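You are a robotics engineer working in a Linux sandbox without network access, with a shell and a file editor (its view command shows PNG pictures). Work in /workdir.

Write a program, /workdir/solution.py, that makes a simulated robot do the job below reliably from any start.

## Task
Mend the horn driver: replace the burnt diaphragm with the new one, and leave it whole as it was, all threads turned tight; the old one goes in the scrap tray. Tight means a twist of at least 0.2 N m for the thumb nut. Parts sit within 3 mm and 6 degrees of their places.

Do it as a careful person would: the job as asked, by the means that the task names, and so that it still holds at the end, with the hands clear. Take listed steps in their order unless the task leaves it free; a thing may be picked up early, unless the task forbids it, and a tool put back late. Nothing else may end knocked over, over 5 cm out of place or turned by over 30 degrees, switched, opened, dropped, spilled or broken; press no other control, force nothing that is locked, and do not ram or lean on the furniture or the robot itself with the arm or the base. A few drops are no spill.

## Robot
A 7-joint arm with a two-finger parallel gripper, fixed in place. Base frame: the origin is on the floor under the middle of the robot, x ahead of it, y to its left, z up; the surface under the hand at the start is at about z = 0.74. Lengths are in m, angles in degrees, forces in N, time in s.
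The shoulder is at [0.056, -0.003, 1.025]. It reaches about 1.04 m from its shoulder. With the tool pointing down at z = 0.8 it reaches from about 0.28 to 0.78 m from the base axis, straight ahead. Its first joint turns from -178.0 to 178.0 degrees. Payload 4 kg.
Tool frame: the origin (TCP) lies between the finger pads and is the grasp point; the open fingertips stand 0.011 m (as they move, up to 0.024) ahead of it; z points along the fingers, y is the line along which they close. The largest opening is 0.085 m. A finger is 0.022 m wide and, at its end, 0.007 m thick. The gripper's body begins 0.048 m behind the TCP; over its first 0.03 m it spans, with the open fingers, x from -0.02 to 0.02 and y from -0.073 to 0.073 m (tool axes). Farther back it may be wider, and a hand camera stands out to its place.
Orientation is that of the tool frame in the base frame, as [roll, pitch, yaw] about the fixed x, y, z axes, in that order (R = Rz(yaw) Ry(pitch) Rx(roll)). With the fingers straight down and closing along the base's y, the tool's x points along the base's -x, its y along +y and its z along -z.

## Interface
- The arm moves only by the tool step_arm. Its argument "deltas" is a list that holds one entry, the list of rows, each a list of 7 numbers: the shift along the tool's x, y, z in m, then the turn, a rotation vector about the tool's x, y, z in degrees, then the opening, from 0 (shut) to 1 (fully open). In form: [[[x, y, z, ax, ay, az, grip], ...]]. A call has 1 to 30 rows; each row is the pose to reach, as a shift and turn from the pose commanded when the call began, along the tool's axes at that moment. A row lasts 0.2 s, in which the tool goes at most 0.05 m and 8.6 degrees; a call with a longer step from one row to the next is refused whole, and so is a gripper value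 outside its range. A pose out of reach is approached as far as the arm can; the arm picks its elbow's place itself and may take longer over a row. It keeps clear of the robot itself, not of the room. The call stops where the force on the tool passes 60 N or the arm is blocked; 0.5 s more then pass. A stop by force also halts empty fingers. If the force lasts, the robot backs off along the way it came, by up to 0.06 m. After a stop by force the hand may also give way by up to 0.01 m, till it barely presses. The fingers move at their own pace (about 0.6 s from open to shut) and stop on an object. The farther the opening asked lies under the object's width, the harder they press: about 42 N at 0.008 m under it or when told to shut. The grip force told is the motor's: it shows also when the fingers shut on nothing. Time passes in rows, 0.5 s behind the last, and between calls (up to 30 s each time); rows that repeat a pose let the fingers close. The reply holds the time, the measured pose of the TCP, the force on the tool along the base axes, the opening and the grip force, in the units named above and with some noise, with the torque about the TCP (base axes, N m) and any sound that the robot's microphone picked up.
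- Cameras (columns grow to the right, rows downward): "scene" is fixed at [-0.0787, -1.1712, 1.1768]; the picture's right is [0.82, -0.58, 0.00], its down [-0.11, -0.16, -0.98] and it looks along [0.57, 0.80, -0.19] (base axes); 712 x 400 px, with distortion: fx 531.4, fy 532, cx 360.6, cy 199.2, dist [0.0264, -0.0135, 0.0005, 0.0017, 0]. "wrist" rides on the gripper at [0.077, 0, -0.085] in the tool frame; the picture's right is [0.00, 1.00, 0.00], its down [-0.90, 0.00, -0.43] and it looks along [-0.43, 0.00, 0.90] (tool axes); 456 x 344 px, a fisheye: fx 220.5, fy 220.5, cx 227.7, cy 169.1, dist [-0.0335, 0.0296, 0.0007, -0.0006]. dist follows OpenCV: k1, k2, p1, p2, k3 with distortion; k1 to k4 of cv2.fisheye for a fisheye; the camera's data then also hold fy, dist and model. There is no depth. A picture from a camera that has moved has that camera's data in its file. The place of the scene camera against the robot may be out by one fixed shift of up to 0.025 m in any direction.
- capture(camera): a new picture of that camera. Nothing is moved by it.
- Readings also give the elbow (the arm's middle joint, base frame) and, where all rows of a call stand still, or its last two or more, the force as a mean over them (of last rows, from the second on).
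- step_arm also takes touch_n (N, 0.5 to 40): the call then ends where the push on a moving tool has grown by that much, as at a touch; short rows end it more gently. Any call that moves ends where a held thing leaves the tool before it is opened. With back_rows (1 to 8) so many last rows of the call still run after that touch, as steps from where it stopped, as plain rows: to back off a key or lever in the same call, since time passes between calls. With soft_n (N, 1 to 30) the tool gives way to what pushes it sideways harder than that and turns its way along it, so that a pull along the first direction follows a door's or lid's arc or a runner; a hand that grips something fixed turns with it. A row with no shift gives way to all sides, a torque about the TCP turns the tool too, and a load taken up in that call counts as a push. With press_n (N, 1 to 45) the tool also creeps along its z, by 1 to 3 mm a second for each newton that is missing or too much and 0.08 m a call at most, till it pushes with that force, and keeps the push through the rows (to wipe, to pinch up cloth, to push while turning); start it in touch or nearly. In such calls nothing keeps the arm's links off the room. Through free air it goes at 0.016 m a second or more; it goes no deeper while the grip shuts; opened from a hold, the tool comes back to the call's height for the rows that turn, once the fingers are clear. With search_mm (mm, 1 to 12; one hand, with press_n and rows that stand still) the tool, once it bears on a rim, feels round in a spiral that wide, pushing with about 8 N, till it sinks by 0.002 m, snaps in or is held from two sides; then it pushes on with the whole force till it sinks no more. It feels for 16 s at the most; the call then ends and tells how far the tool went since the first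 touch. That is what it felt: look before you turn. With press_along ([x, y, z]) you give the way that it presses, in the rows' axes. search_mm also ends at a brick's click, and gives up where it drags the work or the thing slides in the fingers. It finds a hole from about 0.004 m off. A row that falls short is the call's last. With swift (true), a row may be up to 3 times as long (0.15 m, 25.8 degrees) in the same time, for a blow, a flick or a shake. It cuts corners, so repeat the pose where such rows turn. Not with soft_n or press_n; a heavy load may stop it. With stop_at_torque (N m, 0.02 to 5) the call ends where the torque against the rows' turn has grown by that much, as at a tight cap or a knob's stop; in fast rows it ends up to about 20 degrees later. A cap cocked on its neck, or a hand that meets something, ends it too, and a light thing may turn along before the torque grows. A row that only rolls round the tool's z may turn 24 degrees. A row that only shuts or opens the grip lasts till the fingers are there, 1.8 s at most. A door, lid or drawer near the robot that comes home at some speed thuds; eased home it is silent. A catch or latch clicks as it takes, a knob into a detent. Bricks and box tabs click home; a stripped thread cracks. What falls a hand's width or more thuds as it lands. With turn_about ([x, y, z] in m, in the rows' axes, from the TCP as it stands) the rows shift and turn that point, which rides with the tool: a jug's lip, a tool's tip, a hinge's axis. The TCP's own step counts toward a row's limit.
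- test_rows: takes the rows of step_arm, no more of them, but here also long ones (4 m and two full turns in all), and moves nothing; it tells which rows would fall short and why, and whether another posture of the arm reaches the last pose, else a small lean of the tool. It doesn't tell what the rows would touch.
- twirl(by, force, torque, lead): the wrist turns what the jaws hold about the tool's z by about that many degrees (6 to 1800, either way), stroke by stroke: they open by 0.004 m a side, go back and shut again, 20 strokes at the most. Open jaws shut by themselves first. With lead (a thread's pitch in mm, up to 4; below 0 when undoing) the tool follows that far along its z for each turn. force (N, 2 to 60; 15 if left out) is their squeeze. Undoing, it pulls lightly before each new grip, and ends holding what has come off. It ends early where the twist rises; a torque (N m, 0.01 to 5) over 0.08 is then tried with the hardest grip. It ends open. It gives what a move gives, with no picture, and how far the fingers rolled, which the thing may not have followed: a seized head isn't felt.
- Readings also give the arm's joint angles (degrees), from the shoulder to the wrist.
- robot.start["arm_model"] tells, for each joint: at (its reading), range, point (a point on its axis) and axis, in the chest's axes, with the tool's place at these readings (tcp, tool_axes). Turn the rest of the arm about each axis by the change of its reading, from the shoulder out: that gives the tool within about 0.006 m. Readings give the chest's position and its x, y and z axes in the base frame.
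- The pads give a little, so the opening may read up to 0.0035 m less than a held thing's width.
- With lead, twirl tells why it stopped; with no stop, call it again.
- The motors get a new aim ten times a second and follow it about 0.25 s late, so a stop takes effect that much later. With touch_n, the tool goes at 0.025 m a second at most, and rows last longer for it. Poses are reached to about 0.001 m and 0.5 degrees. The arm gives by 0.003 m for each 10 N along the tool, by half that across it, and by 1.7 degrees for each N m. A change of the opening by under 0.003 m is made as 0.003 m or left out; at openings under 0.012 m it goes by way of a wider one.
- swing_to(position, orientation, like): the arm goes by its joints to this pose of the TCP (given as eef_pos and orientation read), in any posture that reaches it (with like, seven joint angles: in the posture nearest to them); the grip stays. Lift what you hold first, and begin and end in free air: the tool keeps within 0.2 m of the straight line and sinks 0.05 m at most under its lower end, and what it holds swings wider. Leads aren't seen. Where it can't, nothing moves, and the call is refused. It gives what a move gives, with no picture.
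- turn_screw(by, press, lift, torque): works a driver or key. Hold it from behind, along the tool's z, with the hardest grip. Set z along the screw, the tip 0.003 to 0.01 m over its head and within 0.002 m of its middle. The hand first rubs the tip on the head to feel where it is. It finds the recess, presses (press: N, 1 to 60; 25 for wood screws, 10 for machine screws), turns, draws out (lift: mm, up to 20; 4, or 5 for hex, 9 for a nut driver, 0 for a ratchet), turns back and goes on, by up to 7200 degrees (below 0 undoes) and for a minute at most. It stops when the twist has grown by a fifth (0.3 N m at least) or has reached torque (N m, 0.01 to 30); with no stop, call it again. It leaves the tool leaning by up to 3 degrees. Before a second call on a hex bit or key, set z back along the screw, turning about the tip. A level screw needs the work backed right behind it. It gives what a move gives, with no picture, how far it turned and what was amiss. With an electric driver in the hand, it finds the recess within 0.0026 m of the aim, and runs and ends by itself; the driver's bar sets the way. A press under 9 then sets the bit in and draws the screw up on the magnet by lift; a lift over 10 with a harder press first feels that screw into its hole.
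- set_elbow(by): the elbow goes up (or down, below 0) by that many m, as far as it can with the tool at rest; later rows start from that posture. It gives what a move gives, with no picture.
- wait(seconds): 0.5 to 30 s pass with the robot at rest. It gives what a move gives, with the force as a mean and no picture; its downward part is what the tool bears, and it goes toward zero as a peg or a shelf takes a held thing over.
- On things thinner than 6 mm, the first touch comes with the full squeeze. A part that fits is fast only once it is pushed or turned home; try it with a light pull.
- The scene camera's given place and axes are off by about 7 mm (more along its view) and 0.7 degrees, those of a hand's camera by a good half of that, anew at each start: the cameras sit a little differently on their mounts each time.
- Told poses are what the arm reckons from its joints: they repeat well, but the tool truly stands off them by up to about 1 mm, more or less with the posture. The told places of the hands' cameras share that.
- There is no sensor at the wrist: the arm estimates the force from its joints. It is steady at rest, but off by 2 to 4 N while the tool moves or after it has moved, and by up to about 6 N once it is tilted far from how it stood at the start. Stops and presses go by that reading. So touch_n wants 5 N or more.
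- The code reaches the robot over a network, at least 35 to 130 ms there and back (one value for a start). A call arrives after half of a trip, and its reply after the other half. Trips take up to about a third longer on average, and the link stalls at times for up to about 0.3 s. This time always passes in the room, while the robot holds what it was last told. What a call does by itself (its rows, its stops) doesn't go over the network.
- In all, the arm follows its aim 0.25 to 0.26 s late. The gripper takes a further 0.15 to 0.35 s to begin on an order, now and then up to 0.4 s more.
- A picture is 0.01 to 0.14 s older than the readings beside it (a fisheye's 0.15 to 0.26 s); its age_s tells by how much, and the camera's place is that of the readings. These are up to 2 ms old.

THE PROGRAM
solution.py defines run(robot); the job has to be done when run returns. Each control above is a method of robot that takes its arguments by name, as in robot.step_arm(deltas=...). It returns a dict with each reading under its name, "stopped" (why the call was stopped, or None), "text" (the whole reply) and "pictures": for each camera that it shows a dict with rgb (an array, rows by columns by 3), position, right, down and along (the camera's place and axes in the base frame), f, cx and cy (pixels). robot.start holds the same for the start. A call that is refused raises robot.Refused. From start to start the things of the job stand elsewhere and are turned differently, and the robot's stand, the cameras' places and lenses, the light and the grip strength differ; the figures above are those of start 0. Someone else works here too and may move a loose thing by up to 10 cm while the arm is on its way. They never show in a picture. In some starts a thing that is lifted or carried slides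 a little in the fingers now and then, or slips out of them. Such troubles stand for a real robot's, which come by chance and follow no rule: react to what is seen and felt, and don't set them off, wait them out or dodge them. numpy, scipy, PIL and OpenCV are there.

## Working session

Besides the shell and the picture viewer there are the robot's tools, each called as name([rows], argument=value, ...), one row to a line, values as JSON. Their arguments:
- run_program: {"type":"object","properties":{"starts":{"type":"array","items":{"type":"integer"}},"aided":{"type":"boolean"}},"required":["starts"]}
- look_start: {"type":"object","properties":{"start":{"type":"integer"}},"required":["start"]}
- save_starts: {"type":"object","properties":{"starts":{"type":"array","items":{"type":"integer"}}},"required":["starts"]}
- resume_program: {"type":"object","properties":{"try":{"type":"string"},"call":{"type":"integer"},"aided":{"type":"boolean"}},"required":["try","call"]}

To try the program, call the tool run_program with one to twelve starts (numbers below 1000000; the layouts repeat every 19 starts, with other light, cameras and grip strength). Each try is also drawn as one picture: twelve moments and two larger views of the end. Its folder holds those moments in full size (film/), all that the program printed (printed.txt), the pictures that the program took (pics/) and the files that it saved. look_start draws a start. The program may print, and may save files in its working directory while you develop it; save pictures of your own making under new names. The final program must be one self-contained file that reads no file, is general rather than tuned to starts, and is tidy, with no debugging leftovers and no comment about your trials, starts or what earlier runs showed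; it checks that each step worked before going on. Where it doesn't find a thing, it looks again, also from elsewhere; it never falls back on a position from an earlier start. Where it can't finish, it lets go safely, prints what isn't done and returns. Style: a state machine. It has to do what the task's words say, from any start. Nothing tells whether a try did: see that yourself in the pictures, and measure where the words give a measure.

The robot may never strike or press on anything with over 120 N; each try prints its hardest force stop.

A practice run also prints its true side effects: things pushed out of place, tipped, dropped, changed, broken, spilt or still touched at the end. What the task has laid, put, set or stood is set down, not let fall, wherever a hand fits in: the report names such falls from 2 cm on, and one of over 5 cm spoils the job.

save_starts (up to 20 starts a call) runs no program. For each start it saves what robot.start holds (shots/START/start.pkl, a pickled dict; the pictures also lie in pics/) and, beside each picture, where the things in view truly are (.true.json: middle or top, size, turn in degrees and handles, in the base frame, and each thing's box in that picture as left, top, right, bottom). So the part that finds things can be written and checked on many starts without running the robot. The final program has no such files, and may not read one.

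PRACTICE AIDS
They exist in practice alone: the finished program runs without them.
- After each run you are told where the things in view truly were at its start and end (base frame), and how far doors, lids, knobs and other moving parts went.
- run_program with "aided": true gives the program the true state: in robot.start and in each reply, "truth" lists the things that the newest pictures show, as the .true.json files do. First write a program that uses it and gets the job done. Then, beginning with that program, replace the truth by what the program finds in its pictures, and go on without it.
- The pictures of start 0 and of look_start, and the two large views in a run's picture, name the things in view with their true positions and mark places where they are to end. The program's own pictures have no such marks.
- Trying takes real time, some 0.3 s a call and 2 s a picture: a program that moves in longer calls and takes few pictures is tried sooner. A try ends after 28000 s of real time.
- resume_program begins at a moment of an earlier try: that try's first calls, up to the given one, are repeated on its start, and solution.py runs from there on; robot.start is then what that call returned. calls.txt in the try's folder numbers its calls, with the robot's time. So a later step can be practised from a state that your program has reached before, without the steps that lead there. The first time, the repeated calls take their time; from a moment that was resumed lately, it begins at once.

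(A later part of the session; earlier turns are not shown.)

```bash
cd /workdir && cat src/h_job.py
```

```text
# ---------------------------------------------------------------- the job

LOOKOUTS = [tool_pose((0.50, 0.03, 1.12), 0, (0, -30)), tool_pose((0.40, 0.03, 1.10), 0, (0, -10)),
            tool_pose((0.47, -0.27, 1.06), -20, (0, -20)), tool_pose((0.47, 0.30, 1.06), 20, (0, -20))]
HOVER = 0.06
NUT_SHUT, NUT_OPEN = 16 * MM, 34 * MM
STROKES = int(np.ceil(360 * THREAD_LENGTH / PITCH / (2 * YAW_RANGE)))
TIGHT = 0.3
PATIENCE = 24


class State(Enum):
    SURVEY = auto()
    CALIBRATE = auto()
    CHOOSE = auto()
    SEARCH = auto()
    UNSCREW = auto()
    LOCATE = auto()
    TAKE = auto()
    SET_DOWN = auto()
    SCRAP = auto()
    FIT = auto()
    SCREW = auto()
    INSPECT = auto()
    GIVE_UP = auto()
    WITHDRAW = auto()
    DONE = auto()


class Job:
    """The state machine. Each state is the method of its name, and returns the next state. It
    gives up when its patience, which each step forward renews, has run out."""

    def __init__(self, robot):
        self.robot, self.arm = robot, Arm(robot)
        self.bench = self.part = self.goal = self.grasp = self.target = None
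        self.surveys = []
        self.fewest_steps, self.patience, self.trouble = np.inf, PATIENCE, ''

    def run(self):
        state = State.SURVEY
        while state is not State.DONE:
            try:
                state = getattr(self, state.name.lower())()
            except (Setback, self.robot.Refused) as setback:
                state = self.recover(state, setback)

    def recover(self, state, setback):
        self.trouble = str(setback)
        if state in (State.GIVE_UP, State.WITHDRAW):
            return State.DONE
        if state in (State.SURVEY, State.CALIBRATE):
            self.patience -= PATIENCE // 6
            return State.SURVEY if self.patience > 0 else State.GIVE_UP
        return State.CHOOSE

    # ---- states

    def survey(self):
        """Finds the driver, the tray and the free room, from two lookouts and from one more each time."""
        self.rise()
        for _ in range(1 if self.surveys else 2):
            self.arm.swing(LOOKOUTS[len(self.surveys) % len(LOOKOUTS)])
            self.surveys.append(self.arm.look())
        self.bench = chart_bench(self.surveys[-len(LOOKOUTS):])
        if self.bench is None:
            raise Setback('the driver or the scrap tray is not to be found')
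        return State.CALIBRATE

    def calibrate(self):
        """Learns how the camera sits from views all round the driver, and its height from a touch."""
        arm, bench = self.arm, self.bench
        views = []
        for height, twist in ((0.16, 0), (0.125, 120), (0.125, 40), (0.125, -40), (0.125, -120)):
            self.travel(arm.upright(bench.driver[:3, 3] + UP * height, twist))
            views.append(arm.look())
        self.learn_camera(views)
        arm.set_grip(0)
        touch = arm.upright(bench.driver[:3, 3] + UP * (CAP_HEIGHT + fingertip(0)), -120)
        self.travel(nudged(touch, UP * 0.02))
        high = self.touch_down(touch, 0.015)
        arm.move(nudged(arm.aim, UP * 0.02))
        bench.move_driver(nudged(bench.driver, UP * high))
        self.learn_camera(views)
        return State.CHOOSE

    def choose(self):
        """Picks what the next step needs. A lost part is found first, with an empty hand."""
        steps = self.bench.steps()
        if len(steps) < self.fewest_steps:
            self.fewest_steps, self.patience, self.trouble, self.arm.shunned = len(steps), PATIENCE, '', []
        self.patience -= 1
        if self.patience < 0:
            return State.GIVE_UP
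        if not steps:
            return State.INSPECT
        part, self.goal = steps[0]
        lost = [other for other in self.bench.parts if other.place is Place.LOST]
        if self.holding:
            if lost or part is not self.part or self.goal is Place.BENCH:
                return State.SET_DOWN
            return State.FIT if self.goal is Place.SEAT else State.SCRAP
        self.part = lost[0] if lost else part
        if lost:
            return State.SEARCH
        if part.kind is NUT and part.place in (Place.SEAT, Place.LOOSE):
            return State.SCREW if self.goal is Place.SEAT else State.UNSCREW
        return State.LOCATE

    def search(self):
        """Looks for a part till it is sure of it, or has looked everywhere."""
        part = self.part
        self.rise()
        self.arm.set_grip(FULL_OPENING)
        best = Fit(0, part.pose)
        for fit in self.sightings():
            best = best_of([best, fit])
            if best.support > SURE:
                break
        if best.support < FOUND:
            self.patience -= PATIENCE // 2
            raise Setback(f'the {part.kind.name} is not to be found')
        part.pose = best.pose
        part.place = self.bench.place_of(part)
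        return State.CHOOSE

    def unscrew(self):
        """Turns a nut off its stud, and tries with a light pull whether it is free."""
        arm, nut = self.arm, self.part
        rise = self.reach_nut(-YAW_RANGE)
        strokes = STROKES if rise < THREAD_LENGTH / 2 else 2
        nut.place = Place.LOOSE
        for stroke in range(strokes):
            if stroke:
                arm.stroke(NUT_OPEN, -YAW_RANGE)
            arm.stroke(NUT_SHUT, YAW_RANGE, PITCH)
        self.grasp.hold = inverse(arm.tool) @ self.bench.driver @ nut.seat @ pose(UP * THREAD_LENGTH)
        if arm.feel(nudged(arm.aim, UP * 6 * MM), force=6) or not arm.gripping:
            arm.set_grip(self.grasp.opening)
            raise Setback('a thumb nut does not come off')
        self.lift()
        return State.CHOOSE

    def locate(self):
        """Chooses a grasp, and looks from just over it till the part is seen where it was thought to be."""
        arm, bench, part = self.arm, self.bench, self.part
        before = part.middle
        self.grasp, self.target = self.choose_grasp()
        self.travel(arm.within_reach(backed(self.target, HOVER)), self.grasp.opening)
        self.confirm(arm.look())
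        if np.linalg.norm(part.middle - before) > 3 * MM:
            return State.CHOOSE
        self.target = part.pose @ inverse(self.grasp.hold)
        return State.TAKE

    def take(self):
        """Lowers the open fingers round the part, shuts them if it is still there, and lifts it."""
        arm, part, grasp = self.arm, self.part, self.grasp
        arm.move(arm.within_reach(backed(self.target, 0.035)))
        if arm.feel(self.target, 3 * MM, 7) or not arm.is_at(self.target):
            self.back_off(f'the fingers do not get round the {part.kind.name}')
        view = arm.look()
        fit = fit_lying(view, self.bench, part)
        if fit.support < CONFIRMED - 0.1 or apart(fit.pose[:3, 3], part.pose[:3, 3]) > 2.5 * MM:
            self.back_off(f'the {part.kind.name} has moved')
        arm.set_grip(grasp.width - SQUEEZE)
        if not arm.gripping or not (part.kind.soft or abs(arm.opening - grasp.width) < 4 * MM):
            arm.set_grip(grasp.opening)
            self.back_off(f'the fingers do not hold the {part.kind.name}')
        grasp.hold = inverse(arm.tool) @ fit.pose
        grasp.hold[1, 3] -= placed(grasp.hold, part.kind.middle)[1]
        self.lift()
        return State.CHOOSE

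    def set_down(self):
        """Sets the held part down on a free place, upright or at least nearer to that."""
        self.lay(plan_set_down(self.arm, self.bench, self.part, self.grasp))
        return State.CHOOSE

    def scrap(self):
        """Looks where the tray stands now, and lays the burnt diaphragm in it."""
        arm, bench, part = self.arm, self.bench, self.part
        before = bench.tray
        for lookout in (arm.upright(before[:3, 3] + UP * 0.125), *LOOKOUTS):
            self.travel(lookout)
            tray = spot_tray(arm.look(), bench.level, bench.grey)
            if tray is not None:
                bench.tray = tray
                break
        else:
            self.patience -= PATIENCE // 2
            raise Setback('the scrap tray is not to be found')
        if apart(before[:3, 3], tray[:3, 3]) > 0.02:
            return State.CHOOSE
        frame = plan_scrap(arm, bench, self.grasp)
        if frame is None:
            return State.SET_DOWN
        self.lay(frame)
        if part.place is not Place.LOST and bench.lies_in_tray(part):
            part.place = Place.TRAY
        return State.CHOOSE

    def fit(self):
        """Lines the held part up over its seat by sight, and lowers it in by touch."""
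        arm, bench, part, grasp = self.arm, self.bench, self.part, self.grasp
        spin = plan_fit(arm, bench, part, grasp)
        if spin is None or not grasp.sure:
            return State.SET_DOWN
        rest = THREAD_LENGTH if part.kind is NUT else 0
        over = part.kind.lead_in * MM + 5 * MM

        def seated(rise):
            return arm.within_reach(bench.driver @ part.seat @ pose(UP * (rest + rise), UP * spin) @ inverse(grasp.hold))

        self.travel(seated(over))
        for _ in range(3):
            view = arm.look()
            self.track_held(view)
            if not grasp.sure:
                return State.SET_DOWN
            self.track_driver(view)
            error = apart(seated(over)[:3, 3], arm.tool[:3, 3])
            arm.move(seated(over))
            if error < 1.5 * MM:
                break
        self.target = seated(0)
        high = self.touch_down(self.target)
        if high > 2.5 * MM:
            arm.feel_for_hole()
            high = arm.tool[2, 3] - self.target[2, 3]
        if abs(high) > 2.5 * MM:
            arm.move(seated(over), step=0.005)
            arm.shunned.append(self.target)
            grasp.sure = False
            if part.kind is not NEW and self.patience < PATIENCE // 2:
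                bench.beneath(part).place = Place.LOST
            raise Setback(f'the {part.kind.name} does not go into its seat')
        self.release(bench.driver @ part.seat @ pose(UP * rest, UP * spin))
        return State.CHOOSE

    def screw(self):
        """Turns a nut down its stud till the twist is there, and looks whether it is home."""
        arm, nut = self.arm, self.part
        if self.reach_nut(YAW_RANGE) > THREAD_LENGTH / 2:
            arm.set_grip(NUT_SHUT)
            arm.send([[0, 0, MM, 0, 0, 0]], trust=0)
            for stroke in range(1, STROKES + 1):
                arm.stroke(NUT_SHUT, -YAW_RANGE, PITCH)
                arm.stroke(NUT_OPEN, YAW_RANGE if stroke < STROKES else 0)
        else:
            arm.stroke(NUT_OPEN, 0)
        tight = any(arm.twirl_tight(TIGHT) for _ in range(2))
        arm.set_grip(self.grasp.opening)
        arm.move(arm.within_reach(backed(arm.aim, 0.03)))
        self.confirm(arm.look())
        if not tight or nut.place is not Place.LOOSE:
            raise Setback('a thumb nut does not get tight')
        if self.bench.off_seat(nut)[2, 3] > 2.5 * MM:
            self.trouble = 'a thumb nut binds before it is home'
            return State.UNSCREW
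        nut.place = Place.SEAT
        return State.CHOOSE

    def inspect(self):
        """Takes a last look at the whole driver."""
        twist = wrap(70 * len(self.arm.shunned), 300)
        self.travel(self.arm.upright(self.bench.driver[:3, 3] + UP * 0.14, twist), FULL_OPENING)
        self.track_driver(self.arm.look())
        print('The driver is mended.')
        return State.WITHDRAW

    def give_up(self):
        """Sets down what the hand holds, and tells what is left to do."""
        if self.holding:
            try:
                self.set_down()
            except (Setback, self.robot.Refused):
                if self.holding:
                    self.arm.feel(nudged(self.arm.aim, -UP * 0.25), 3 * MM, 7)
                    self.arm.set_grip(self.grasp.opening)
        print(f'The driver is not mended: {self.trouble or "a step does not get done"}.')
        for part, goal in self.bench.steps() if self.bench else []:
            print(f'Not done: the {part.kind.name} {goal.value}.')
        return State.WITHDRAW

    def withdraw(self):
        self.rise()
        return State.DONE

    # ---- moves

    @property
    def holding(self):
        return self.part is not None and self.part.place is Place.HAND

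    def rise(self):
        """Takes the hand straight up, clear of everything."""
        lack = TABLE_HEIGHT + 0.22 - self.arm.aim[2, 3]
        if lack > 0:
            self.arm.move(*(self.arm.within_reach(nudged(self.arm.aim, UP * lack * share)) for share in (0.3, 0.6, 1)))

    def travel(self, goal, opening=None):
        """Goes over everything to a pose, with what the hand holds or to this opening."""
        arm = self.arm
        load = placed(self.grasp.hold, self.part.kind.skin) if self.holding else np.empty((0, 3))
        arm.grip = opening or arm.grip
        arm.move(*route(arm, self.bench, goal, load))
        self.check_hold()
        if not arm.is_at(goal):
            if 'left the tool' not in arm.stopped:
                arm.shunned.append(goal)
                self.patience -= PATIENCE // 8
            raise Setback('the arm does not get to where it has to')

    def back_off(self, reason):
        self.arm.shunned.append(self.target)
        self.arm.move(self.arm.within_reach(backed(self.arm.aim, 0.04)))
        raise Setback(reason)

    def touch_down(self, target, beyond=5 * MM):
        """Lowers the tool till it meets something, and tells how far over the target that was."""
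        for _ in range(2):
            self.arm.feel(nudged(target, -UP * beyond))
            self.check_hold()
            high = self.arm.tool[2, 3] - target[2, 3]
            if high < 2.5 * MM:
                break
        return high

    def lift(self):
        """Lifts the gripped part clear of what guides it, and looks how it sits in the fingers."""
        arm, part = self.arm, self.part
        part.place = Place.HAND
        if arm.feel(arm.within_reach(nudged(arm.aim, UP * part.kind.lead_in * MM)), 3 * MM, 12):
            arm.feel(nudged(arm.aim, -UP * 0.02), force=12)
            self.let_go()
            raise Setback(f'the {part.kind.name} is caught')
        self.check_hold()
        self.track_held(arm.look())

    def lay(self, frame):
        """Lowers the held part on to the floor of this frame, and lets it go. Unless it is let go level
        and from above, it is searched for afterwards."""
        part, grasp = self.part, self.grasp
        self.target = frame @ resting(part.kind, grasp)
        self.travel(self.arm.within_reach(nudged(self.target, UP * 0.035)))
        self.track_held(self.arm.look())
        self.target = frame @ resting(part.kind, grasp)
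        self.arm.move(nudged(self.target, UP * 0.022))
        if self.touch_down(self.target, 0.012) > 0.012:
            self.back_off(f'the {part.kind.name} meets something on its way down')
        if abs(wrap(grasp.rest, 180)) < 4 and tilt_of(self.arm.tool) > 165:
            level = levelled(part.kind, self.arm.tool @ grasp.hold)
            self.release(set_on(part.kind, level, self.bench.floor(level[:3, 3])))
        else:
            self.let_go()

    def let_go(self):
        """Opens the fingers and draws them back. Where the part comes to rest is not known yet."""
        self.part.pose, self.part.place = self.arm.tool @ self.grasp.hold, Place.LOST
        self.arm.set_grip(self.grasp.opening)
        self.arm.move(*(self.arm.within_reach(backed(self.arm.aim, back)) for back in (0.02, HOVER)), step=0.02)

    def release(self, expected):
        self.let_go()
        self.part.pose = expected
        self.confirm(self.arm.look())

    def reach_nut(self, twist):
        """Sets the open fingers round a nut on its stud, and tells how far over its seat it is."""
        arm, bench, nut = self.arm, self.bench, self.part
        self.grasp = usual_grasp(NUT)

        def over(height):
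            place = placed(bench.driver @ nut.seat, UP * (bench.off_seat(nut)[2, 3] + self.grasp.hold[2, 3] + height))
            return tool_pose(place, arm.azimuth(place) + twist)

        self.travel(arm.within_reach(over(0.025)), self.grasp.opening)
        self.confirm(arm.look())
        if nut.place not in (Place.SEAT, Place.LOOSE):
            raise Setback('a thumb nut is not on its stud')
        self.target = over(0)
        arm.move(arm.within_reach(over(0.02)))
        if arm.feel(self.target, 3 * MM, 7) or not arm.is_at(self.target):
            self.back_off('the fingers do not get round a thumb nut')
        return bench.off_seat(nut)[2, 3]

    def choose_grasp(self):
        arm, bench, part = self.arm, self.bench, self.part

        def suits(grasp):
            return self.goal is not Place.SEAT or plan_fit(arm, bench, part, grasp) is not None

        plan = (plan_grasp(arm, bench, part, spun(bench, part, [usual_grasp(part.kind)]), suits)
                or plan_grasp(arm, bench, part, [*spun(bench, part, other_grasps(part.kind)), *pinches(part)], suits))
        if plan is None:
            part.place = Place.TRAY if part.kind is BURNT and bench.lies_in_tray(part) else Place.LOST
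            self.patience -= PATIENCE // 4
            raise Setback(f'there is no room to take the {part.kind.name}')
        return plan

    # ---- looks

    def sightings(self):
        """Close studies of all that looks like the part, from over its last place and from the lookouts."""
        last = self.part.middle * (1, 1, 0)
        studied = []
        for lookout in (self.vantage(last, 0.22, 0), self.vantage(last, 0.22, 100), *LOOKOUTS):
            self.travel(lookout)
            found = hints(self.arm.look(), self.bench, self.part)
            fresh = (hint for hint in (*found[:1], last, *found[1:]) if all(apart(hint, old) > 0.03 for old in studied))
            for hint in itertools.islice(fresh, 2):
                studied.append(hint)
                yield Study(self.look_round(hint), self.bench, self.part, hint).best()

    def look_round(self, hint):
        """Three close views of a place, other ones each time."""
        height = 0.17 if apart(hint, self.bench.driver[:3, 3]) < 0.14 else 0.11
        twists = np.array([-100, 0, 100]) * (1 if self.arm.twist(self.arm.aim) < 0 else -1) + wrap(37 * self.patience, 80)
        views = []
        for twist in twists:
            self.travel(self.vantage(hint, height, twist))
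            views.append(self.arm.look())
        return views

    def vantage(self, place, height, twist):
        return self.arm.upright(self.bench.over_mat(place) + UP * (self.bench.level + height), twist)

    def learn_camera(self, views):
        fit, correction = calibrate_camera(views, self.bench.members(), self.bench.driver)
        if fit.support < SURE:
            raise Setback('the driver does not look as expected')
        self.arm.correction = correction
        self.bench.move_driver(fit.pose)

    def track_driver(self, view):
        held = [(self.part.kind.shape, view.tool @ self.grasp.hold)] if self.holding else []
        loose = [(part.kind.shape, part.pose) for part in self.bench.parts
                 if part.place in (Place.LOOSE, Place.ASTRAY) or (part is self.part and part.place is Place.LOST)]
        fit = fit_driver(view, self.bench, others=held + loose)
        if fit.support < CONFIRMED:
            self.arm.shunned.append(view.tool)
            raise Setback('the driver does not look as expected')
        self.bench.move_driver(fit.pose)

    def track_held(self, view):
        """Learns how the part sits in the fingers. If it has slid, the grasp is not sure any more."""
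        part, grasp = self.part, self.grasp
        part.pose = view.tool @ grasp.hold
        fit = fit_held(view, self.bench, part, grasp, self.arm.opening)
        if fit.support > CONFIRMED - 0.05:
            grasp.hold = inverse(view.tool) @ fit.pose
        grasp.sure &= fit.support > CONFIRMED - 0.05 and np.linalg.norm((fit.pose - part.pose)[:3, 3]) < 3 * MM

    def check_hold(self):
        if self.holding and not self.arm.gripping:
            self.part.pose, self.part.place = self.arm.tool @ self.grasp.hold, Place.LOST
            raise Setback(f'the {self.part.kind.name} has slipped out')

    def confirm(self, view):
        """Fits the part near its last pose, and takes it as lost if it is not there."""
        bench, part = self.bench, self.part
        at_seat = np.hypot(*bench.off_seat(part)[:2, 3]) < 4 * MM
        if at_seat:
            self.track_driver(view)
        fit = (fit_on_stud if at_seat and part.kind is NUT else fit_lying)(view, bench, part)
        if fit.support < CONFIRMED:
            part.place = Place.LOST
            raise Setback(f'the {part.kind.name} is not where it was')
        part.pose = fit.pose
        part.place = bench.place_of(part)


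def run(robot):
    Job(robot).run()
```

```bash
cd /workdir && cat src/a_geometry.py src/b_parts.py
```

```text
"""Mends the horn driver: takes it apart, scraps the burnt diaphragm, and rebuilds it round the new one.

The wrist camera finds every part by fitting a model's edges to its pictures, before each grasp,
in the hand and after each release. Parts are set down and seated by touch. A part that has been
moved or has slipped out is searched for, turned upright if need be, and the job goes on.
"""
import itertools
from dataclasses import dataclass
from enum import Enum, auto
from functools import cached_property, lru_cache
from typing import NamedTuple

import cv2
import numpy as np
from scipy.spatial.transform import Rotation

MM = 1e-3
UP = np.array([0.0, 0.0, 1.0])


# ---------------------------------------------------------------- geometry

def pose(place=(0, 0, 0), turn=(0, 0, 0)):
    """A 4 x 4 pose from a place and a rotation vector in degrees."""
    matrix = np.eye(4)
    matrix[:3, :3] = cv2.Rodrigues(np.radians(np.array(turn, float)))[0]
    matrix[:3, 3] = place
    return matrix


def nudged(frame, shift=(0, 0, 0), turn=(0, 0, 0)):
    """The frame shifted along, and turned about, the base axes through its own origin."""
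    result = pose(turn=turn) @ frame
    result[:3, 3] = frame[:3, 3] + shift
    return result


def inverse(frame):
    return np.linalg.inv(frame)


def placed(frame, points):
    return np.asarray(points) @ frame[:3, :3].T + frame[:3, 3]


def turn_of(frame):
    return Rotation.from_matrix(frame[:3, :3]).as_rotvec(degrees=True)


def turn_between(start, end):
    """The shortest rotation vector that takes one unit vector to another."""
    axis = np.cross(start, end)
    sine, cosine = np.linalg.norm(axis), np.dot(start, end)
    axis = axis / sine if sine > 1e-9 else np.array([1.0, 0, 0])
    return axis * np.degrees(np.arctan2(sine, cosine))


def tilt_of(frame):
    return np.degrees(np.arccos(np.clip(frame[2, 2], -1, 1)))


def bearing(vector):
    return np.degrees(np.arctan2(vector[1], vector[0]))


def heading(angle):
    return np.array([np.cos(np.radians(angle)), np.sin(np.radians(angle)), 0.0])


def wrap(angle, period=360):
    return (angle + period / 2) % period - period / 2


def apart(one, other):
    """The distance between places, seen from above."""
    return np.linalg.norm(np.subtract(one, other)[..., :2], axis=-1)


def unit(vectors):
    return vectors / np.maximum(np.linalg.norm(vectors, axis=-1, keepdims=True), 1e-12)


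class Shape:
    """A solid made of upright tubes (x, y, bore radius, radius, bottom, top) and of boxes
    (turn about z, x from, x to, y from, y to, z from, z to), given in mm. Of the rounded
    tubes only the top rim is a visible edge, and the domes show none."""

    def __init__(self, tubes=(), boxes=(), rounded=(), domes=(), spacing=1.5, edged=True):
        self.walls, self.rimmed, self.tubes = (np.array(group, float).reshape(-1, 6) * MM for group in (
            tubes, [*tubes, *rounded], [*tubes, *rounded, *domes]))
        self.boxes = [(pose(turn=UP * box[0])[:3, :3], np.array(box[1::2]) * MM, np.array(box[2::2]) * MM)
                      for box in boxes]
        self.spacing = spacing * MM
        if edged:
            self.points, self.tangents = self.creases()

    def rims(self):
        """Every rim of a tube and long edge of a box, as points and their directions."""
        for index, (x, y, bore, radius, bottom, top) in enumerate(self.rimmed):
            for r, z in itertools.product((bore, radius), (bottom, top) if index < len(self.walls) else (top,)):
                if r > 0:
                    angle = np.linspace(0, 2 * np.pi, max(16, int(2 * np.pi * r / self.spacing)), endpoint=False)
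                    yield (np.c_[x + r * np.cos(angle), y + r * np.sin(angle), 0 * angle + z],
                           np.c_[-np.sin(angle), np.cos(angle), 0 * angle])
        for axes, low, high in self.boxes:
            x = np.arange(low[0] + self.spacing / 2, high[0], self.spacing)
            for y, z in itertools.product((low[1], high[1]), (low[2], high[2])):
                yield np.c_[x, 0 * x + y, 0 * x + z] @ axes.T, np.tile(axes[:, 0], (len(x), 1))

    def creases(self):
        """Those rims where the surface really bends, each once."""
        points, tangents = (np.vstack(group) for group in zip(*self.rims()))
        across = np.cross(tangents, UP)
        filled = sum(self.distance(points + 0.2 * MM * (a * across + b * UP)) < 0 for a in (-1, 1) for b in (-1, 1))
        keep = np.intersect1d(np.flatnonzero(filled % 2), np.unique(points.round(5), axis=0, return_index=True)[1])
        return points[keep], tangents[keep]

    def edges(self, eye):
        """The creases and the outlines of the round walls, as seen from the eye."""
        points, tangents = [self.points], [self.tangents]
        for x, y, _, radius, bottom, top in self.walls:
            sight = eye[:2] - (x, y)
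            if np.hypot(*sight) > radius * 1.05:
                z = np.arange(bottom + self.spacing, top - self.spacing / 2, self.spacing)
                for side in (-1, 1):
                    angle = np.arctan2(sight[1], sight[0]) + side * np.arccos(radius / np.hypot(*sight))
                    points.append(np.c_[0 * z + x + radius * np.cos(angle), 0 * z + y + radius * np.sin(angle), z])
                    tangents.append(np.tile(UP, (len(z), 1)))
        return np.vstack(points), np.vstack(tangents)

    def distance(self, points):
        """How far each point lies outside the solid (below 0: inside)."""
        nearest = np.full(points.shape[:-1], np.inf)
        for x, y, bore, radius, bottom, top in self.tubes:
            r = np.hypot(points[..., 0] - x, points[..., 1] - y)
            across = np.maximum(r - radius, bore - r) if bore else r - radius
            along = np.maximum(points[..., 2] - top, bottom - points[..., 2])
            nearest = np.minimum(nearest, np.where((across > 0) & (along > 0), np.hypot(across, along),
                                                   np.maximum(across, along)))
        for axes, low, high in self.boxes:
            over = np.abs(points @ axes - (low + high) / 2) - (high - low) / 2
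            nearest = np.minimum(nearest, np.linalg.norm(np.maximum(over, 0), axis=-1) + np.minimum(over.max(-1), 0))
        return nearest

    def hides(self, points, eye, slack=0.1 * MM):
        """Whether the solid, shrunk by the slack, lies between each point and the eye."""
        sight = eye - points + 1e-12
        hidden = np.zeros(len(points), bool)
        if len(self.tubes):
            x, y, bore, radius, bottom, top = self.tubes.T[..., None]
            ends = [(level - points[:, 2]) / sight[:, 2] for level in (bottom + slack, top - slack)]
            first, last = np.maximum(np.minimum(*ends), 0), np.minimum(np.maximum(*ends), 1)
            dx, dy = points[:, 0] - x, points[:, 1] - y
            closest = -(dx * sight[:, 0] + dy * sight[:, 1]) / (sight[:, 0] ** 2 + sight[:, 1] ** 2)
            r_first, r_last, r_least = (np.hypot(dx + t * sight[:, 0], dy + t * sight[:, 1])
                                        for t in (first, last, np.clip(closest, first, last)))
            hidden |= ((first < last) & (r_least < radius - slack)
                       & (np.maximum(r_first, r_last) > bore + slack * (bore > 0))).any(0)
        for axes, low, high in self.boxes:
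            ends = [(corner - points @ axes) / (sight @ axes) for corner in (low + slack, high - slack)]
            hidden |= np.maximum(np.minimum(*ends).max(1), 0) < np.minimum(np.maximum(*ends).min(1), 1)
        return hidden

    def skin(self, spacing):
        """Points all over the outside of the solid."""
        def spread(low, high):
            return np.linspace(low, high, int(np.ceil((high - low) / spacing)) + 1)

        points = []
        for x, y, _, radius, bottom, top in self.tubes:
            for z in spread(bottom, top):
                angle = spread(0, 2 * np.pi * radius)[1:] / radius
                points.append(np.c_[x + radius * np.cos(angle), y + radius * np.sin(angle), 0 * angle + z])
        for axes, low, high in self.boxes:
            grid = np.array(list(itertools.product(*map(spread, low, high))))
            points.append(grid[(np.isclose(grid, low) | np.isclose(grid, high)).any(1)] @ axes.T)
        return np.vstack(points)


def fingertip(opening):
    """How far the fingertips stand ahead of the TCP at this opening."""
    return (11 + 0.94 * (np.sqrt(57.15 ** 2 - (opening / MM / 2 - 4.9) ** 2) - 43)) * MM


def finger_boxes(opening):
    tip, half = fingertip(opening) / MM, opening / MM / 2
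    return [(side, *box) for side in (0, 180) for box in (
        (-11, 11, half, half + 7.5, tip - 19, tip), (-11, 11, half, half + 15, tip - 40, tip - 19),
        (-19, 19, max(half - 10, 0), half + 30, -50, tip - 40), (-20, 20, 0, 73, -78, -48))]


@lru_cache(None)
def hand_skin(*openings):
    """Points on the fingers at these openings and on all behind them, in the tool frame, with
    the room that each is to keep."""
    behind = Shape([(0, 0, 0, 40, -150, -78), (0, 0, 0, 48, -350, -150)],
                   [(0, 30, 102, -18, 18, -115, -73), (0, 30, 82, -47, 47, -165, -133), (0, -54, -30, -20, 20, -115, -73)],
                   edged=False)
    points = np.vstack([behind.skin(14 * MM)] + [Shape(boxes=finger_boxes(opening), edged=False).skin(7 * MM)
                                                  for opening in openings])
    return points, np.clip(MM + 0.1 * (fingertip(max(openings)) - points[:, 2]), MM, 10 * MM)


# ---------------------------------------------------------------- the things of the job

TABLE_HEIGHT = 0.74
THIRDS = (0, 120, 240)
STUDS = [60 * heading(angle)[:2] for angle in THIRDS]
MAGNET = Shape([(0, 0, 0, 71.5, -8, 0), (0, 0, 0, 75.9, -48, -8)]
               + [(*at, 0, 6, 0, 35) for at in STUDS] + [(*at, 0, 2.8, 35, 55) for at in STUDS],
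               rounded=[(0, 0, 0, 18, 0, 6)], spacing=2)
MAGNET_HEIGHT, CAP_HEIGHT = 56 * MM, 58.4 * MM
THREAD_LENGTH, PITCH = 6 * MM, 1 * MM
MAT_HALF, MAT_HEIGHT = np.array([0.44, 0.16]), 8 * MM
MAT = Shape(boxes=[(0, -440, 440, -160, 160, -8, 0)], edged=False)
TRAY = Shape(boxes=[box for turn, long, wide in ((0, 61, 56), (90, 56, 61), (180, 61, 56), (270, 56, 61))
                    for box in ((turn, -long, long, 0, wide, 0, 4), (turn, -long, long, wide, wide + 4, 0, 24))], edged=False)
TRAY_FLOOR = 4 * MM
TRAY_COLOUR, CREAM = (350, 368, 0.35, 1), (28, 80, 0.1, 0.33)


@dataclass(frozen=True, eq=False)
class Kind:
    """What a part looks like and how it is handled. Sizes are in mm, heights over its foot."""
    name: str
    shape: Shape
    height: float
    radius: float
    rim: tuple                # radius and height of its plainest circle
    colour: tuple             # hue from, hue to, saturation from, saturation to
    bands: tuple              # width, bottom and top of each place to hold it by, the usual one first
    tips: float               # height of the fingertips in the usual hold
    lead_in: float            # how far over its seat it first meets what guides it
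    shade: int = 0            # a grey part is lighter (1) or darker (-1) than the bench
    reversible: bool = False  # both faces are alike
    soft: bool = False        # it squashes in the grip

    @property
    def middle(self):
        return UP * self.height / 2 * MM

    @property
    def members(self):
        return [(self.shape, np.eye(4))]

    @cached_property
    def skin(self):
        return self.shape.skin(3 * MM)


DIAPHRAGM = Shape([(0, 0, 19, 29, 0, 9), (0, 0, 0, 22.25, 9, 18.3)], rounded=[(0, 0, 0, 19.7, 18.3, 19)],
                  domes=[(0, 0, 0, 6, 19, 24.5)])
BURNT = Kind('burnt diaphragm', DIAPHRAGM, 25, 29, (29, 9), (6, 26, 0.25, 1), ((57.5, 0, 9),), 2, 8)
NEW = Kind('new diaphragm', DIAPHRAGM, 25, 29, (29, 9), (105, 170, 0.14, 1), ((57.5, 0, 9),), 2, 8)
GASKET = Kind('cork gasket', Shape([(0, 0, 23.35, 28.9, 0, 8)]),
              8, 29, (28.9, 8), (22, 70, 0.2, 0.7), ((57.5, 0, 8),), 2, 14, reversible=True)
RING = Kind('clamp ring', Shape([(0, 0, 23.4, 28.8, 0, 17), (0, 0, 18.4, 23.4, 8, 9.6)]),
            17, 29, (28.8, 17), (192, 235, 0.3, 1), ((57.5, 0, 17),), 3, 8, reversible=True)
FELT = Kind('felt damper', Shape([(0, 0, 0, 22.1, 0, 19.5)]),
            19.5, 22, (22.1, 19.5), (0, 360, 0, 0.12), ((44, 0, 19.5),), 9, 8, shade=1, reversible=True, soft=True)
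COVER = Kind('back cover',
             Shape([(0, 0, 0, 31.9, 0, 6), (0, 0, 0, 27, 6, 22.2)] + [(*at, 4, 12.3, 0, 6) for at in STUDS],
                   [(angle, 20, 54, -8.1, 8.1, 0, 6) for angle in THIRDS], [(0, 0, 0, 25, 22.2, 23.7)]),
             24, 73, (27, 22.2), (0, 360, 0, 0.25), ((54, 6, 22), (63.8, 0, 6)), 8, 20, shade=-1)
NUT = Kind('thumb nut', Shape([(0, 0, 3.3, 7, 0, 18), (0, 0, 3.3, 12.65, 18, 28)], spacing=1),
           28, 13, (12.65, 28), (30, 68, 0.3, 1), ((25, 18, 28), (14, 0, 17)), 9, 8)
SEAT_HEIGHTS = {BURNT: 0, NEW: 0, GASKET: 9, RING: 17, FELT: 26.5, COVER: 35, NUT: 41}


def levelled(kind, frame):
    """A part's pose made level, upright or upside down, about its middle."""
    level = nudged(frame, turn=turn_between(frame[:3, 2], UP * np.sign(frame[2, 2])))
    return nudged(level, placed(frame, kind.middle) - placed(level, kind.middle))


def set_on(kind, frame, floor):
    """A part's pose raised or lowered till it touches a floor."""
    return nudged(frame, UP * (floor - placed(frame, kind.skin)[:, 2]).max())


def seat_of(kind, stud=(0, 0)):
    """A part's pose in the assembled driver, from the middle of the magnet's top."""
    return pose(np.array([*stud, SEAT_HEIGHTS[kind]]) * MM)
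```

```bash
cd /workdir && cat src/c_vision.py src/g_find.py
```

```text
# ---------------------------------------------------------------- seeing

FAINT = 0.035


class Fit(NamedTuple):
    support: float
    pose: np.ndarray


class View:
    """One picture of the wrist camera, with the tool's pose and opening when it was taken."""

    def __init__(self, picture, mount, correction, opening):
        self.rgb = picture['rgb']
        self.told = camera_pose(picture)
        self.tool = self.told @ inverse(mount)
        self.camera = self.told @ correction
        self.focal = np.array([picture['f'], picture.get('fy', picture['f'])])
        self.middle = np.array([picture['cx'], picture['cy']])
        self.lens = np.array(picture['dist'][:4])
        self.fingers = Shape(boxes=finger_boxes(opening), edged=False)
        fine = cv2.resize(self.rgb.astype(np.float32), None, fx=2, fy=2, interpolation=cv2.INTER_CUBIC)
        fine = cv2.GaussianBlur(fine, (0, 0), 0.8)
        level = cv2.GaussianBlur(fine.mean(2), (0, 0), 5)[..., None] + 25
        dx, dy = (cv2.Sobel(fine, cv2.CV_32F, *order, scale=0.25) / level for order in ((1, 0), (0, 1)))
        self.slopes = np.dstack([(dx * dx).mean(2), (dx * dy).mean(2), (dy * dy).mean(2)])

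    @property
    def eye(self):
        return self.camera[:3, 3]

    def pixels(self, points, camera=None):
        local = placed(inverse(self.camera if camera is None else camera), points)
        r = np.maximum(np.hypot(local[..., 0], local[..., 1]), 1e-9)
        angle = np.minimum(np.arctan2(r, local[..., 2]), 1.6)
        bent = angle * (1 + np.polyval([*self.lens[::-1], 0], angle ** 2))
        return local[..., :2] * (bent / r)[..., None] * self.focal + self.middle

    def rays(self, pixels):
        flat = (np.asarray(pixels, float) - self.middle) / self.focal
        bent = np.maximum(np.linalg.norm(flat, axis=-1, keepdims=True), 1e-9)
        angle = bent
        for _ in range(8):
            angle = bent / (1 + np.polyval([*self.lens[::-1], 0], angle ** 2))
        return np.concatenate([flat / bent * np.sin(angle), np.cos(angle)], -1) @ self.camera[:3, :3].T

    def shows(self, points, bodies=()):
        """Whether each point is in the picture and hidden by neither fingers nor bodies."""
        pixels = self.pixels(points)
        seen = ((pixels > 4) & (pixels < np.array(self.rgb.shape[1::-1]) - 5)).all(1)
        seen &= np.linalg.norm((pixels - self.middle) / self.focal, axis=1) < 1.02
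        for shape, frame, slack in [(self.fingers, self.tool, -0.7 * MM), *((*body, 0.1 * MM) for body in bodies)]:
            back = inverse(frame)
            seen[seen] = ~shape.hides(placed(back, points[seen]), placed(back, self.eye), slack)
        return seen

    def contrast(self, pixels, normals):
        """The relative change of colour across an edge with this normal, less that along it."""
        xx, xy, yy = np.moveaxis(sample(self.slopes, 2 * pixels + 0.5), -1, 0)
        across = xx * normals[..., 0] ** 2 + 2 * xy * normals[..., 0] * normals[..., 1] + yy * normals[..., 1] ** 2
        return np.sqrt(np.maximum(2 * across - xx - yy, 0))

    def grain(self):
        """How clearly and which way edges run round each pixel, as a vector at twice their normal's angle."""
        xx, xy, yy = np.moveaxis(self.slopes, -1, 0)
        return cv2.resize(blur(np.dstack([xx - yy, 2 * xy]) / (xx + yy + FAINT ** 2)[..., None], 2.5), self.rgb.shape[1::-1])

    def edge_offsets(self, pixels, normals, reach):
        """How far off along each normal the nearest clear edge lies, and how clear it is (0 to 1)."""
        steps = np.arange(-reach - 0.5, reach + 0.6, 0.25)
        profile = self.contrast(pixels[:, None] + steps[:, None] * normals[:, None], normals[:, None])
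        profile = cv2.GaussianBlur(profile, (5, 1), 1.0)
        before, here, after = profile[:, :-2], profile[:, 1:-1], profile[:, 2:]
        merit = ((here > before) & (here >= after)) * np.sqrt(here) * np.exp(-(steps[1:-1] / reach) ** 2)
        best = np.arange(len(pixels)), merit.argmax(1)
        between = (after - before)[best] / np.maximum(2 * (2 * here - before - after)[best], 1e-9)
        return steps[1:-1][best[1]] + 0.25 * np.clip(between, -0.5, 0.5), clearness(here[best]) * (merit[best] > 0)


def camera_pose(picture):
    frame = pose(picture['position'])
    frame[:3, :3] = Rotation.from_matrix(np.array([picture[k] for k in ('right', 'down', 'along')]).T).as_matrix()
    return frame


def sample(image, pixels):
    """The image's values at these pixels, interpolated."""
    flat = pixels.reshape(-1, 2).astype(np.float32)
    grid = np.pad(flat, ((0, 256 - len(flat) % 256), (0, 0))).reshape(-1, 256, 2)
    values = cv2.remap(image, grid, None, cv2.INTER_LINEAR)
    return values.reshape(-1, *image.shape[2:])[:len(flat)].reshape(*pixels.shape[:-1], *image.shape[2:])


def blur(image, sigma):
    return cv2.GaussianBlur(image.astype(np.float32), (0, 0), sigma)


def clearness(contrast):
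    return contrast ** 2 / (contrast ** 2 + FAINT ** 2)


def visible_edges(view, bodies, others=()):
    """The edge points of the bodies (shape, pose) that the view should show: for each, its
    body's index, its place on that body, its pixel and the edge's normal there."""
    owners, points, world, ahead = [], [], [], []
    for index, (shape, frame) in enumerate(bodies):
        own, tangents = shape.edges(placed(inverse(frame), view.eye))
        owners.append(np.full(len(own), index))
        points.append(own)
        world.append(placed(frame, own))
        ahead.append(placed(frame, own + tangents * 0.1 * MM))
    owners, points, world, ahead = map(np.concatenate, (owners, points, world, ahead))
    seen = view.shows(world, [*bodies, *others])
    pixels = view.pixels(world[seen])
    along = unit(view.pixels(ahead[seen]) - pixels)
    return owners[seen], points[seen], pixels, along[:, ::-1] * (1, -1)


def edge_slopes(view, scene, values, owners, points, normals):
    """By how many pixels each edge point moves along its normal for a unit of each value."""
    def project(trial):
        bodies, correction = scene(trial)
        frames = np.array([frame for _, frame in bodies])[owners]
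        world = np.einsum('nij,nj->ni', frames[:, :3, :3], points) + frames[:, :3, 3]
        return view.pixels(world, None if correction is None else view.told @ correction)

    now = project(values)
    return np.stack([((project(values + step) - now) * normals).sum(1) for step in np.eye(len(values)) * 0.01], 1) * 100


def adjust(views, scene, spreads, others=(), reaches=(5, 4, 3, 2, 1.5, 1.5), values=None):
    """Fits the values (mm or degrees, expected within their spreads of 0) for which the edges of
    scene(values) = (bodies, camera correction or None) lie on the edges of the views."""
    spreads = np.array(spreads, float)
    values = np.zeros(len(spreads)) if values is None else np.array(values, float)
    for reach in reaches:
        bodies, correction = scene(values)
        found = []
        for view in views:
            if correction is not None:
                view.camera = view.told @ correction
            owners, points, pixels, normals = visible_edges(view, bodies, others)
            if len(pixels):
                found.append((edge_slopes(view, scene, values, owners, points, normals),
                              *view.edge_offsets(pixels, normals, reach)))
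        if not found:
            break
        slopes, offsets, clear = map(np.concatenate, zip(*found))
        step = np.zeros(len(values))
        for width in (reach, reach / 2, reach / 3, reach / 3):
            weights = clear / (1 + ((offsets - slopes @ step) / width) ** 2) ** 2
            step = np.linalg.solve((slopes.T * weights) @ slopes + np.diag(spreads ** -2),
                                   (slopes.T * weights) @ offsets - values / spreads ** 2)
        values = values + step
    return values


def support(views, bodies, others=()):
    """The share of the bodies' edges that the views confirm (0 to 1)."""
    marks = [np.zeros(10)]
    for view in views:
        _, _, pixels, normals = visible_edges(view, bodies, others)
        if len(pixels):
            offsets, clear = view.edge_offsets(pixels, normals, 1.5)
            marks.append(clear * np.exp(-(offsets / 1.0) ** 2))
    return np.concatenate(marks).mean()


def bodies_of(members, frame):
    """The bodies of a thing that is made of these members (shape, pose in it) and has this pose."""
    return [(shape, frame @ own) for shape, own in members]


def refine(views, members, start, spreads, others=(), axes=np.eye(4)):
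    """The fit of one thing from a start pose. The spreads are those of its shift along, and its
    turn about, the given axes."""
    def moved(values):
        return nudged(start, axes[:3, :3] @ values[:3] * MM, axes[:3, :3] @ values[3:])

    found = moved(adjust(views, lambda values: (bodies_of(members, moved(values)), None), spreads, others))
    return Fit(support(views, bodies_of(members, found), others), found)


def best_shift(views, bodies, span, others=()):
    """The level shift, of up to span, that lays the bodies' edges best on those of the views, and its merit."""
    steps = np.linspace(-span, span, 2 * int(span / MM) + 1)
    shifts = np.array(list(itertools.product(steps, steps, [0])))
    merits, count = -np.linalg.norm(shifts, axis=1), 10
    for view in views:
        owners, points, _, normals = visible_edges(view, bodies, others)
        some = slice(None, None, 1 + len(points) // 200)
        world = np.array([placed(bodies[owner][1], point) for owner, point in zip(owners[some], points[some])])
        if len(world):
            merits = merits + clearness(view.contrast(view.pixels(world + shifts[:, None]), normals[some]) / 2).sum(1)
            count += len(world)
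    return shifts[merits.argmax()], merits.max() / count


def match(views, members, starts, span, spreads, others=(), keep=3):
    """The best fit from those starts that look most promising after a level shift."""
    shifts = [best_shift(views, bodies_of(members, start), span, others) for start in starts]
    order = np.argsort([-merit for _, merit in shifts])[:keep]
    return best_of(refine(views, members, nudged(starts[index], shifts[index][0]), spreads, others) for index in order)


def best_of(fits):
    return max(fits, key=lambda fit: fit.support, default=Fit(0, np.eye(4)))


# ---------------------------------------------------------------- finding things

CONFIRMED, FOUND, SURE = 0.38, 0.43, 0.5
FIXED = 0.01


def chart_bench(views):
    """The bench as the views show it, or None if the driver or the tray is not in them."""
    level = TABLE_HEIGHT + MAT_HEIGHT
    grey = bench_grey(views[-1], level)
    score, driver = best_of(spot_driver(view, level + MAGNET_HEIGHT, grey) for view in views)
    trays = [spot_tray(view, level, grey) for view in views]
    trays = [tray for tray in trays if tray is not None]
    if score < 0.45 or not trays:
        return None
    colours, seen = merged_chart(views, level, [(Shape([(0, 0, 0, 82, -56, 72)], edged=False), driver)])
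    _, saturation, value = np.moveaxis(hsv_of(blur(colours, 0.8), grey), -1, 0)
    plain = seen & (saturation < 0.14) & (value > 0.5) & (value < 1.4)
    room = CELL * cv2.distanceTransform(cv2.medianBlur(plain.astype(np.uint8), 3), cv2.DIST_L2, 3)
    bench = Bench(driver, spot_mat(colours, plain, driver[:3, 3] - UP * MAGNET_HEIGHT), trays[0], room, grey)
    new = bench.stack[NEW]
    new.pose = next((pose(hint) for view in views for hint in hints(view, bench, new)), new.pose)
    return bench


def calibrate_camera(views, members, driver):
    """The driver's fit, and the correction to the camera's told pose, from views at several yaws."""
    def scene(values):
        frame = nudged(driver, (*values[:2] * MM, 0), UP * values[2])
        return bodies_of(members, frame), pose(values[3:6] * MM, values[6:])

    shifts = [best_shift([view], bodies_of(members, driver), 12 * MM)[0][:2] / MM for view in views]
    slopes = np.vstack([np.c_[np.eye(2), -view.told[:2, :2]] for view in views])
    x, y, right, down = np.linalg.lstsq(slopes, np.concatenate(shifts), rcond=None)[0]
    bodies, correction = scene(adjust(views, scene, (9, 9, 3, 4, 4, 4, 0.6, 0.6, 0.6), (), (8, 6, 5, 4, 3, 2, 1.5, 1.5),
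                                      (x, y, 0, right, down, 0, 0, 0, 0)))
    return Fit(support(views, bodies), bodies[0][1]), correction


def fit_driver(view, bench, without=None, others=()):
    """The driver's fit near its last pose or, failing that, wherever the view shows its round plate."""
    members, spreads = bench.members(without), (2, 2, FIXED, FIXED, FIXED, 1)
    fit = refine([view], members, bench.driver, spreads, others)
    if fit.support < CONFIRMED:
        top = bench.driver[2, 3]
        starts = [pose(middle + UP * top, UP * (bearing(bench.driver[:, 0]) + turn))
                  for middle in peaks(circle_chart(view, 72 * MM, top), 0.15, 0.02)[:2] for turn in range(-56, 60, 8)]
        fit = best_of([fit, match([view], members, starts, 6 * MM, spreads, others)])
    return fit


def own_turn(kind):
    """The spread of a part's turn about its axis, which shows only on the cover."""
    return 3 if kind is COVER else FIXED


def likelier(expected, other, margin=0.1):
    """The expected fit, unless the other is clearly better."""
    return other if other.support > expected.support + margin else expected


def fit_lying(view, bench, part):
    """The fit of a part that is thought to lie where it was. A leaning hand is less sure of its height."""
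    members, others = part.kind.members, bench.neighbours(part)
    spreads = (3, 3, max((165 - tilt_of(view.tool)) / 10, FIXED), FIXED, FIXED, own_turn(part.kind))
    return likelier(refine([view], members, part.pose, spreads, others),
                    match([view], members, [part.pose], 4 * MM, spreads, others))


def fit_on_stud(view, bench, nut):
    starts = [bench.driver @ nut.seat @ pose(UP * rise * MM) for rise in (0, 3, 6, 10)]
    return best_of(refine([view], NUT.members, start, (0.05, 0.05, 3, FIXED, FIXED, FIXED), bench.neighbours(nut))
                   for start in starts)


def fit_held(view, bench, part, grasp, opening):
    """The fit of the held part, which may have slid or turned between the pads."""
    squash = np.eye(4)
    if part.kind.soft:
        squash[:3, :3] -= (1 - opening / grasp.width) * np.outer(grasp.hold[1, :3], grasp.hold[1, :3])

    def fit_from(slide, play):
        return refine([view], [(part.kind.shape, squash)], view.tool @ nudged(grasp.hold, slide),
                      (1.5, 0.3, play, FIXED, play, own_turn(part.kind)), bench.neighbours(part), view.tool)

    steady = fit_from((0, 0, 0), FIXED)
    slid = best_of(fit_from((x * MM, 0, z * MM), 1.5) for x, z in itertools.product((-6, -2, 2, 6), repeat=2))
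    return likelier(steady, slid) if np.linalg.norm((slid.pose - steady.pose)[:3, 3]) > 3 * MM else steady


def hints(view, bench, part):
    """The places at which the view may show a lost part, the likeliest first."""
    kind, known = part.kind, bench.lookalikes(part)
    on_bench, on_driver = (part_chart(view, kind, floor, bench.grey, known) for floor in (bench.level, bench.driver[2, 3]))
    chart = np.where(apart(CHART, bench.driver[:3, 3]) < 0.075, on_driver, on_bench)
    chart *= (0.5 + 0.5 * np.exp(-apart(CHART, part.middle) / 0.2)) * (apart(CHART, bench.over_mat(CHART)) < 0.1)
    return peaks(chart, 0.07, 0.03)


def attitudes(kind):
    """The part about its middle, at all tilts in all directions."""
    return [pose(turn=tilt * heading(direction)) @ pose(turn=UP * spin) @ pose(-kind.middle)
            for tilt in (0, 15, 30, 45, 60, 75, 90, 110, 130, 148, 164, 180) if tilt <= 90 or not kind.reversible
            for direction in (range(0, 360, 30) if tilt % 180 else [0])
            for spin in (range(0, 120, 15) if kind is COVER else [0])]


class Study:
    """Finds the pose of a lost part from close views of a place near it."""

    def __init__(self, views, bench, part, hint):
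        self.views, self.bench, self.part, self.kind, self.hint = views, bench, part, part.kind, hint
        self.others = [(shape, frame) for shape, frame in bench.bodies(part) if apart(frame[:3, 3], hint) < 0.2]
        twins = [(shape, frame) for shape, frame in self.others if shape is self.kind.shape]
        self.tints = [cv2.dilate(likeness(view, self.kind, bench.grey, twins), None) for view in views]
        self.grains = [view.grain() * blur(1 + tint, 1.5)[..., None] for view, tint in zip(views, self.tints)]
        self.shakes = np.random.default_rng(0).normal(size=(400, 6))

    def best(self):
        """The part lying level if it can be, else in any attitude."""
        fits = [self.fit(self.settled(start), 8) for start in self.candidates()[:24]]
        free = self.polished(best_of(fits))
        level = best_of(self.fit(start, FIXED) for fit in (free, *fits[:3]) for start in self.floored(fit.pose))
        return likelier(level, free, 0.06)

    def votes(self, frames):
        """How well the coarse edges of the views suit each of these poses, which are much alike."""
        votes = np.zeros(len(frames))
        for view, grain in zip(self.views, self.grains):
            _, points, _, normals = visible_edges(view, [(self.kind.shape, frames[len(frames) // 2])])
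            some = slice(None, None, 1 + len(points) // 50)
            x, y = normals[some].T
            found = sample(grain, view.pixels(points[some] @ frames[:, :3, :3].transpose(0, 2, 1) + frames[:, None, :3, 3]))
            votes += (found * np.c_[x * x - y * y, 2 * x * y]).sum((1, 2)) / (len(x) + 5)
        return votes

    def candidates(self):
        """For each attitude, the best pose in which the part rests on something. The likeliest come first."""
        relief = self.bench.relief(self.hint, self.part)
        places = self.hint + np.mgrid[-45:46:3, -45:46:3, 0:1].reshape(3, -1).T * MM
        fits = []
        for attitude in attitudes(self.kind):
            skin = placed(attitude, self.kind.skin)
            skin = skin[skin[:, 2] < np.median(skin[:, 2]) + MM][::1 + len(skin) // 300] * (0.93, 0.93, 1)
            frames = np.tile(attitude, (len(places), 1, 1))
            frames[:, :3, 3] += places + np.outer((sample(relief, cell_of(places[:, None] + skin)) - skin[:, 2]).max(1), UP)
            votes = self.votes(frames)
            fits.append(Fit(votes.max(), frames[votes.argmax()]))
        return [fit.pose for fit in sorted(fits, key=lambda fit: -fit.support)]

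    def settled(self, frame):
        """The pose drawn toward the best of many round it, in ever smaller steps."""
        for size in (1, 1, 0.7, 0.5, 0.3):
            shakes = self.shakes * size * (2 * MM, 2 * MM, 3 * MM, 6, 6, 6)
            frames = np.tile(frame, (len(shakes), 1, 1))
            frames[:, :3, :3] = Rotation.from_rotvec(shakes[:, 3:], degrees=True).as_matrix() @ frame[:3, :3]
            frames[:, :3, 3] += shakes[:, :3]
            frame = nudged(frame, *shakes[np.argsort(-self.votes(frames))[:5]].mean(0).reshape(2, 3))
        return frame

    def floored(self, frame):
        """The pose made level, on each of the floors that the part may have there."""
        bench, frame = self.bench, levelled(self.kind, frame)
        floors = [bench.floor(placed(frame, self.kind.skin))]
        if apart(frame[:3, 3], bench.driver[:3, 3]) < 0.075:
            floors = [bench.driver[2, 3], (bench.driver @ self.part.seat)[2, 3] + THREAD_LENGTH * (self.kind is NUT)]
        return [set_on(self.kind, frame, floor) for floor in floors]

    def polished(self, fit):
        """Fits again from all round a fit, whose edges may lie on the wrong ones of several rims."""
        turns = [np.zeros(3), *(10 * heading(direction) for direction in range(0, 360, 60))]
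        for _ in range(3):
            former, fit = fit, best_of([fit] + [self.fit(nudged(fit.pose, UP * rise * MM, turn), 8)
                                                for rise, turn in itertools.product((-2, 3), turns)])
            if fit.support < former.support + 0.01:
                break
        return fit

    def fit(self, start, play):
        """The fit from a start, with this play in height and tilt. It has less support if its edges
        lack the part's colour, or if it floats or sinks in."""
        share, frame = refine(self.views, self.kind.members, start, (3, 3, play / 3, play, play, 5), self.others)
        edges = [visible_edges(view, [(self.kind.shape, frame)], self.others)[2] for view in self.views]
        tinted = np.concatenate([[0], *map(sample, self.tints, edges)]).mean()
        gap = abs(self.bench.gaps(placed(frame, self.kind.skin), self.part).min())
        return Fit(share * min(0.25 + 2 * tinted, 1) - 0.04 * max(gap / MM - 3, 0), frame)
```

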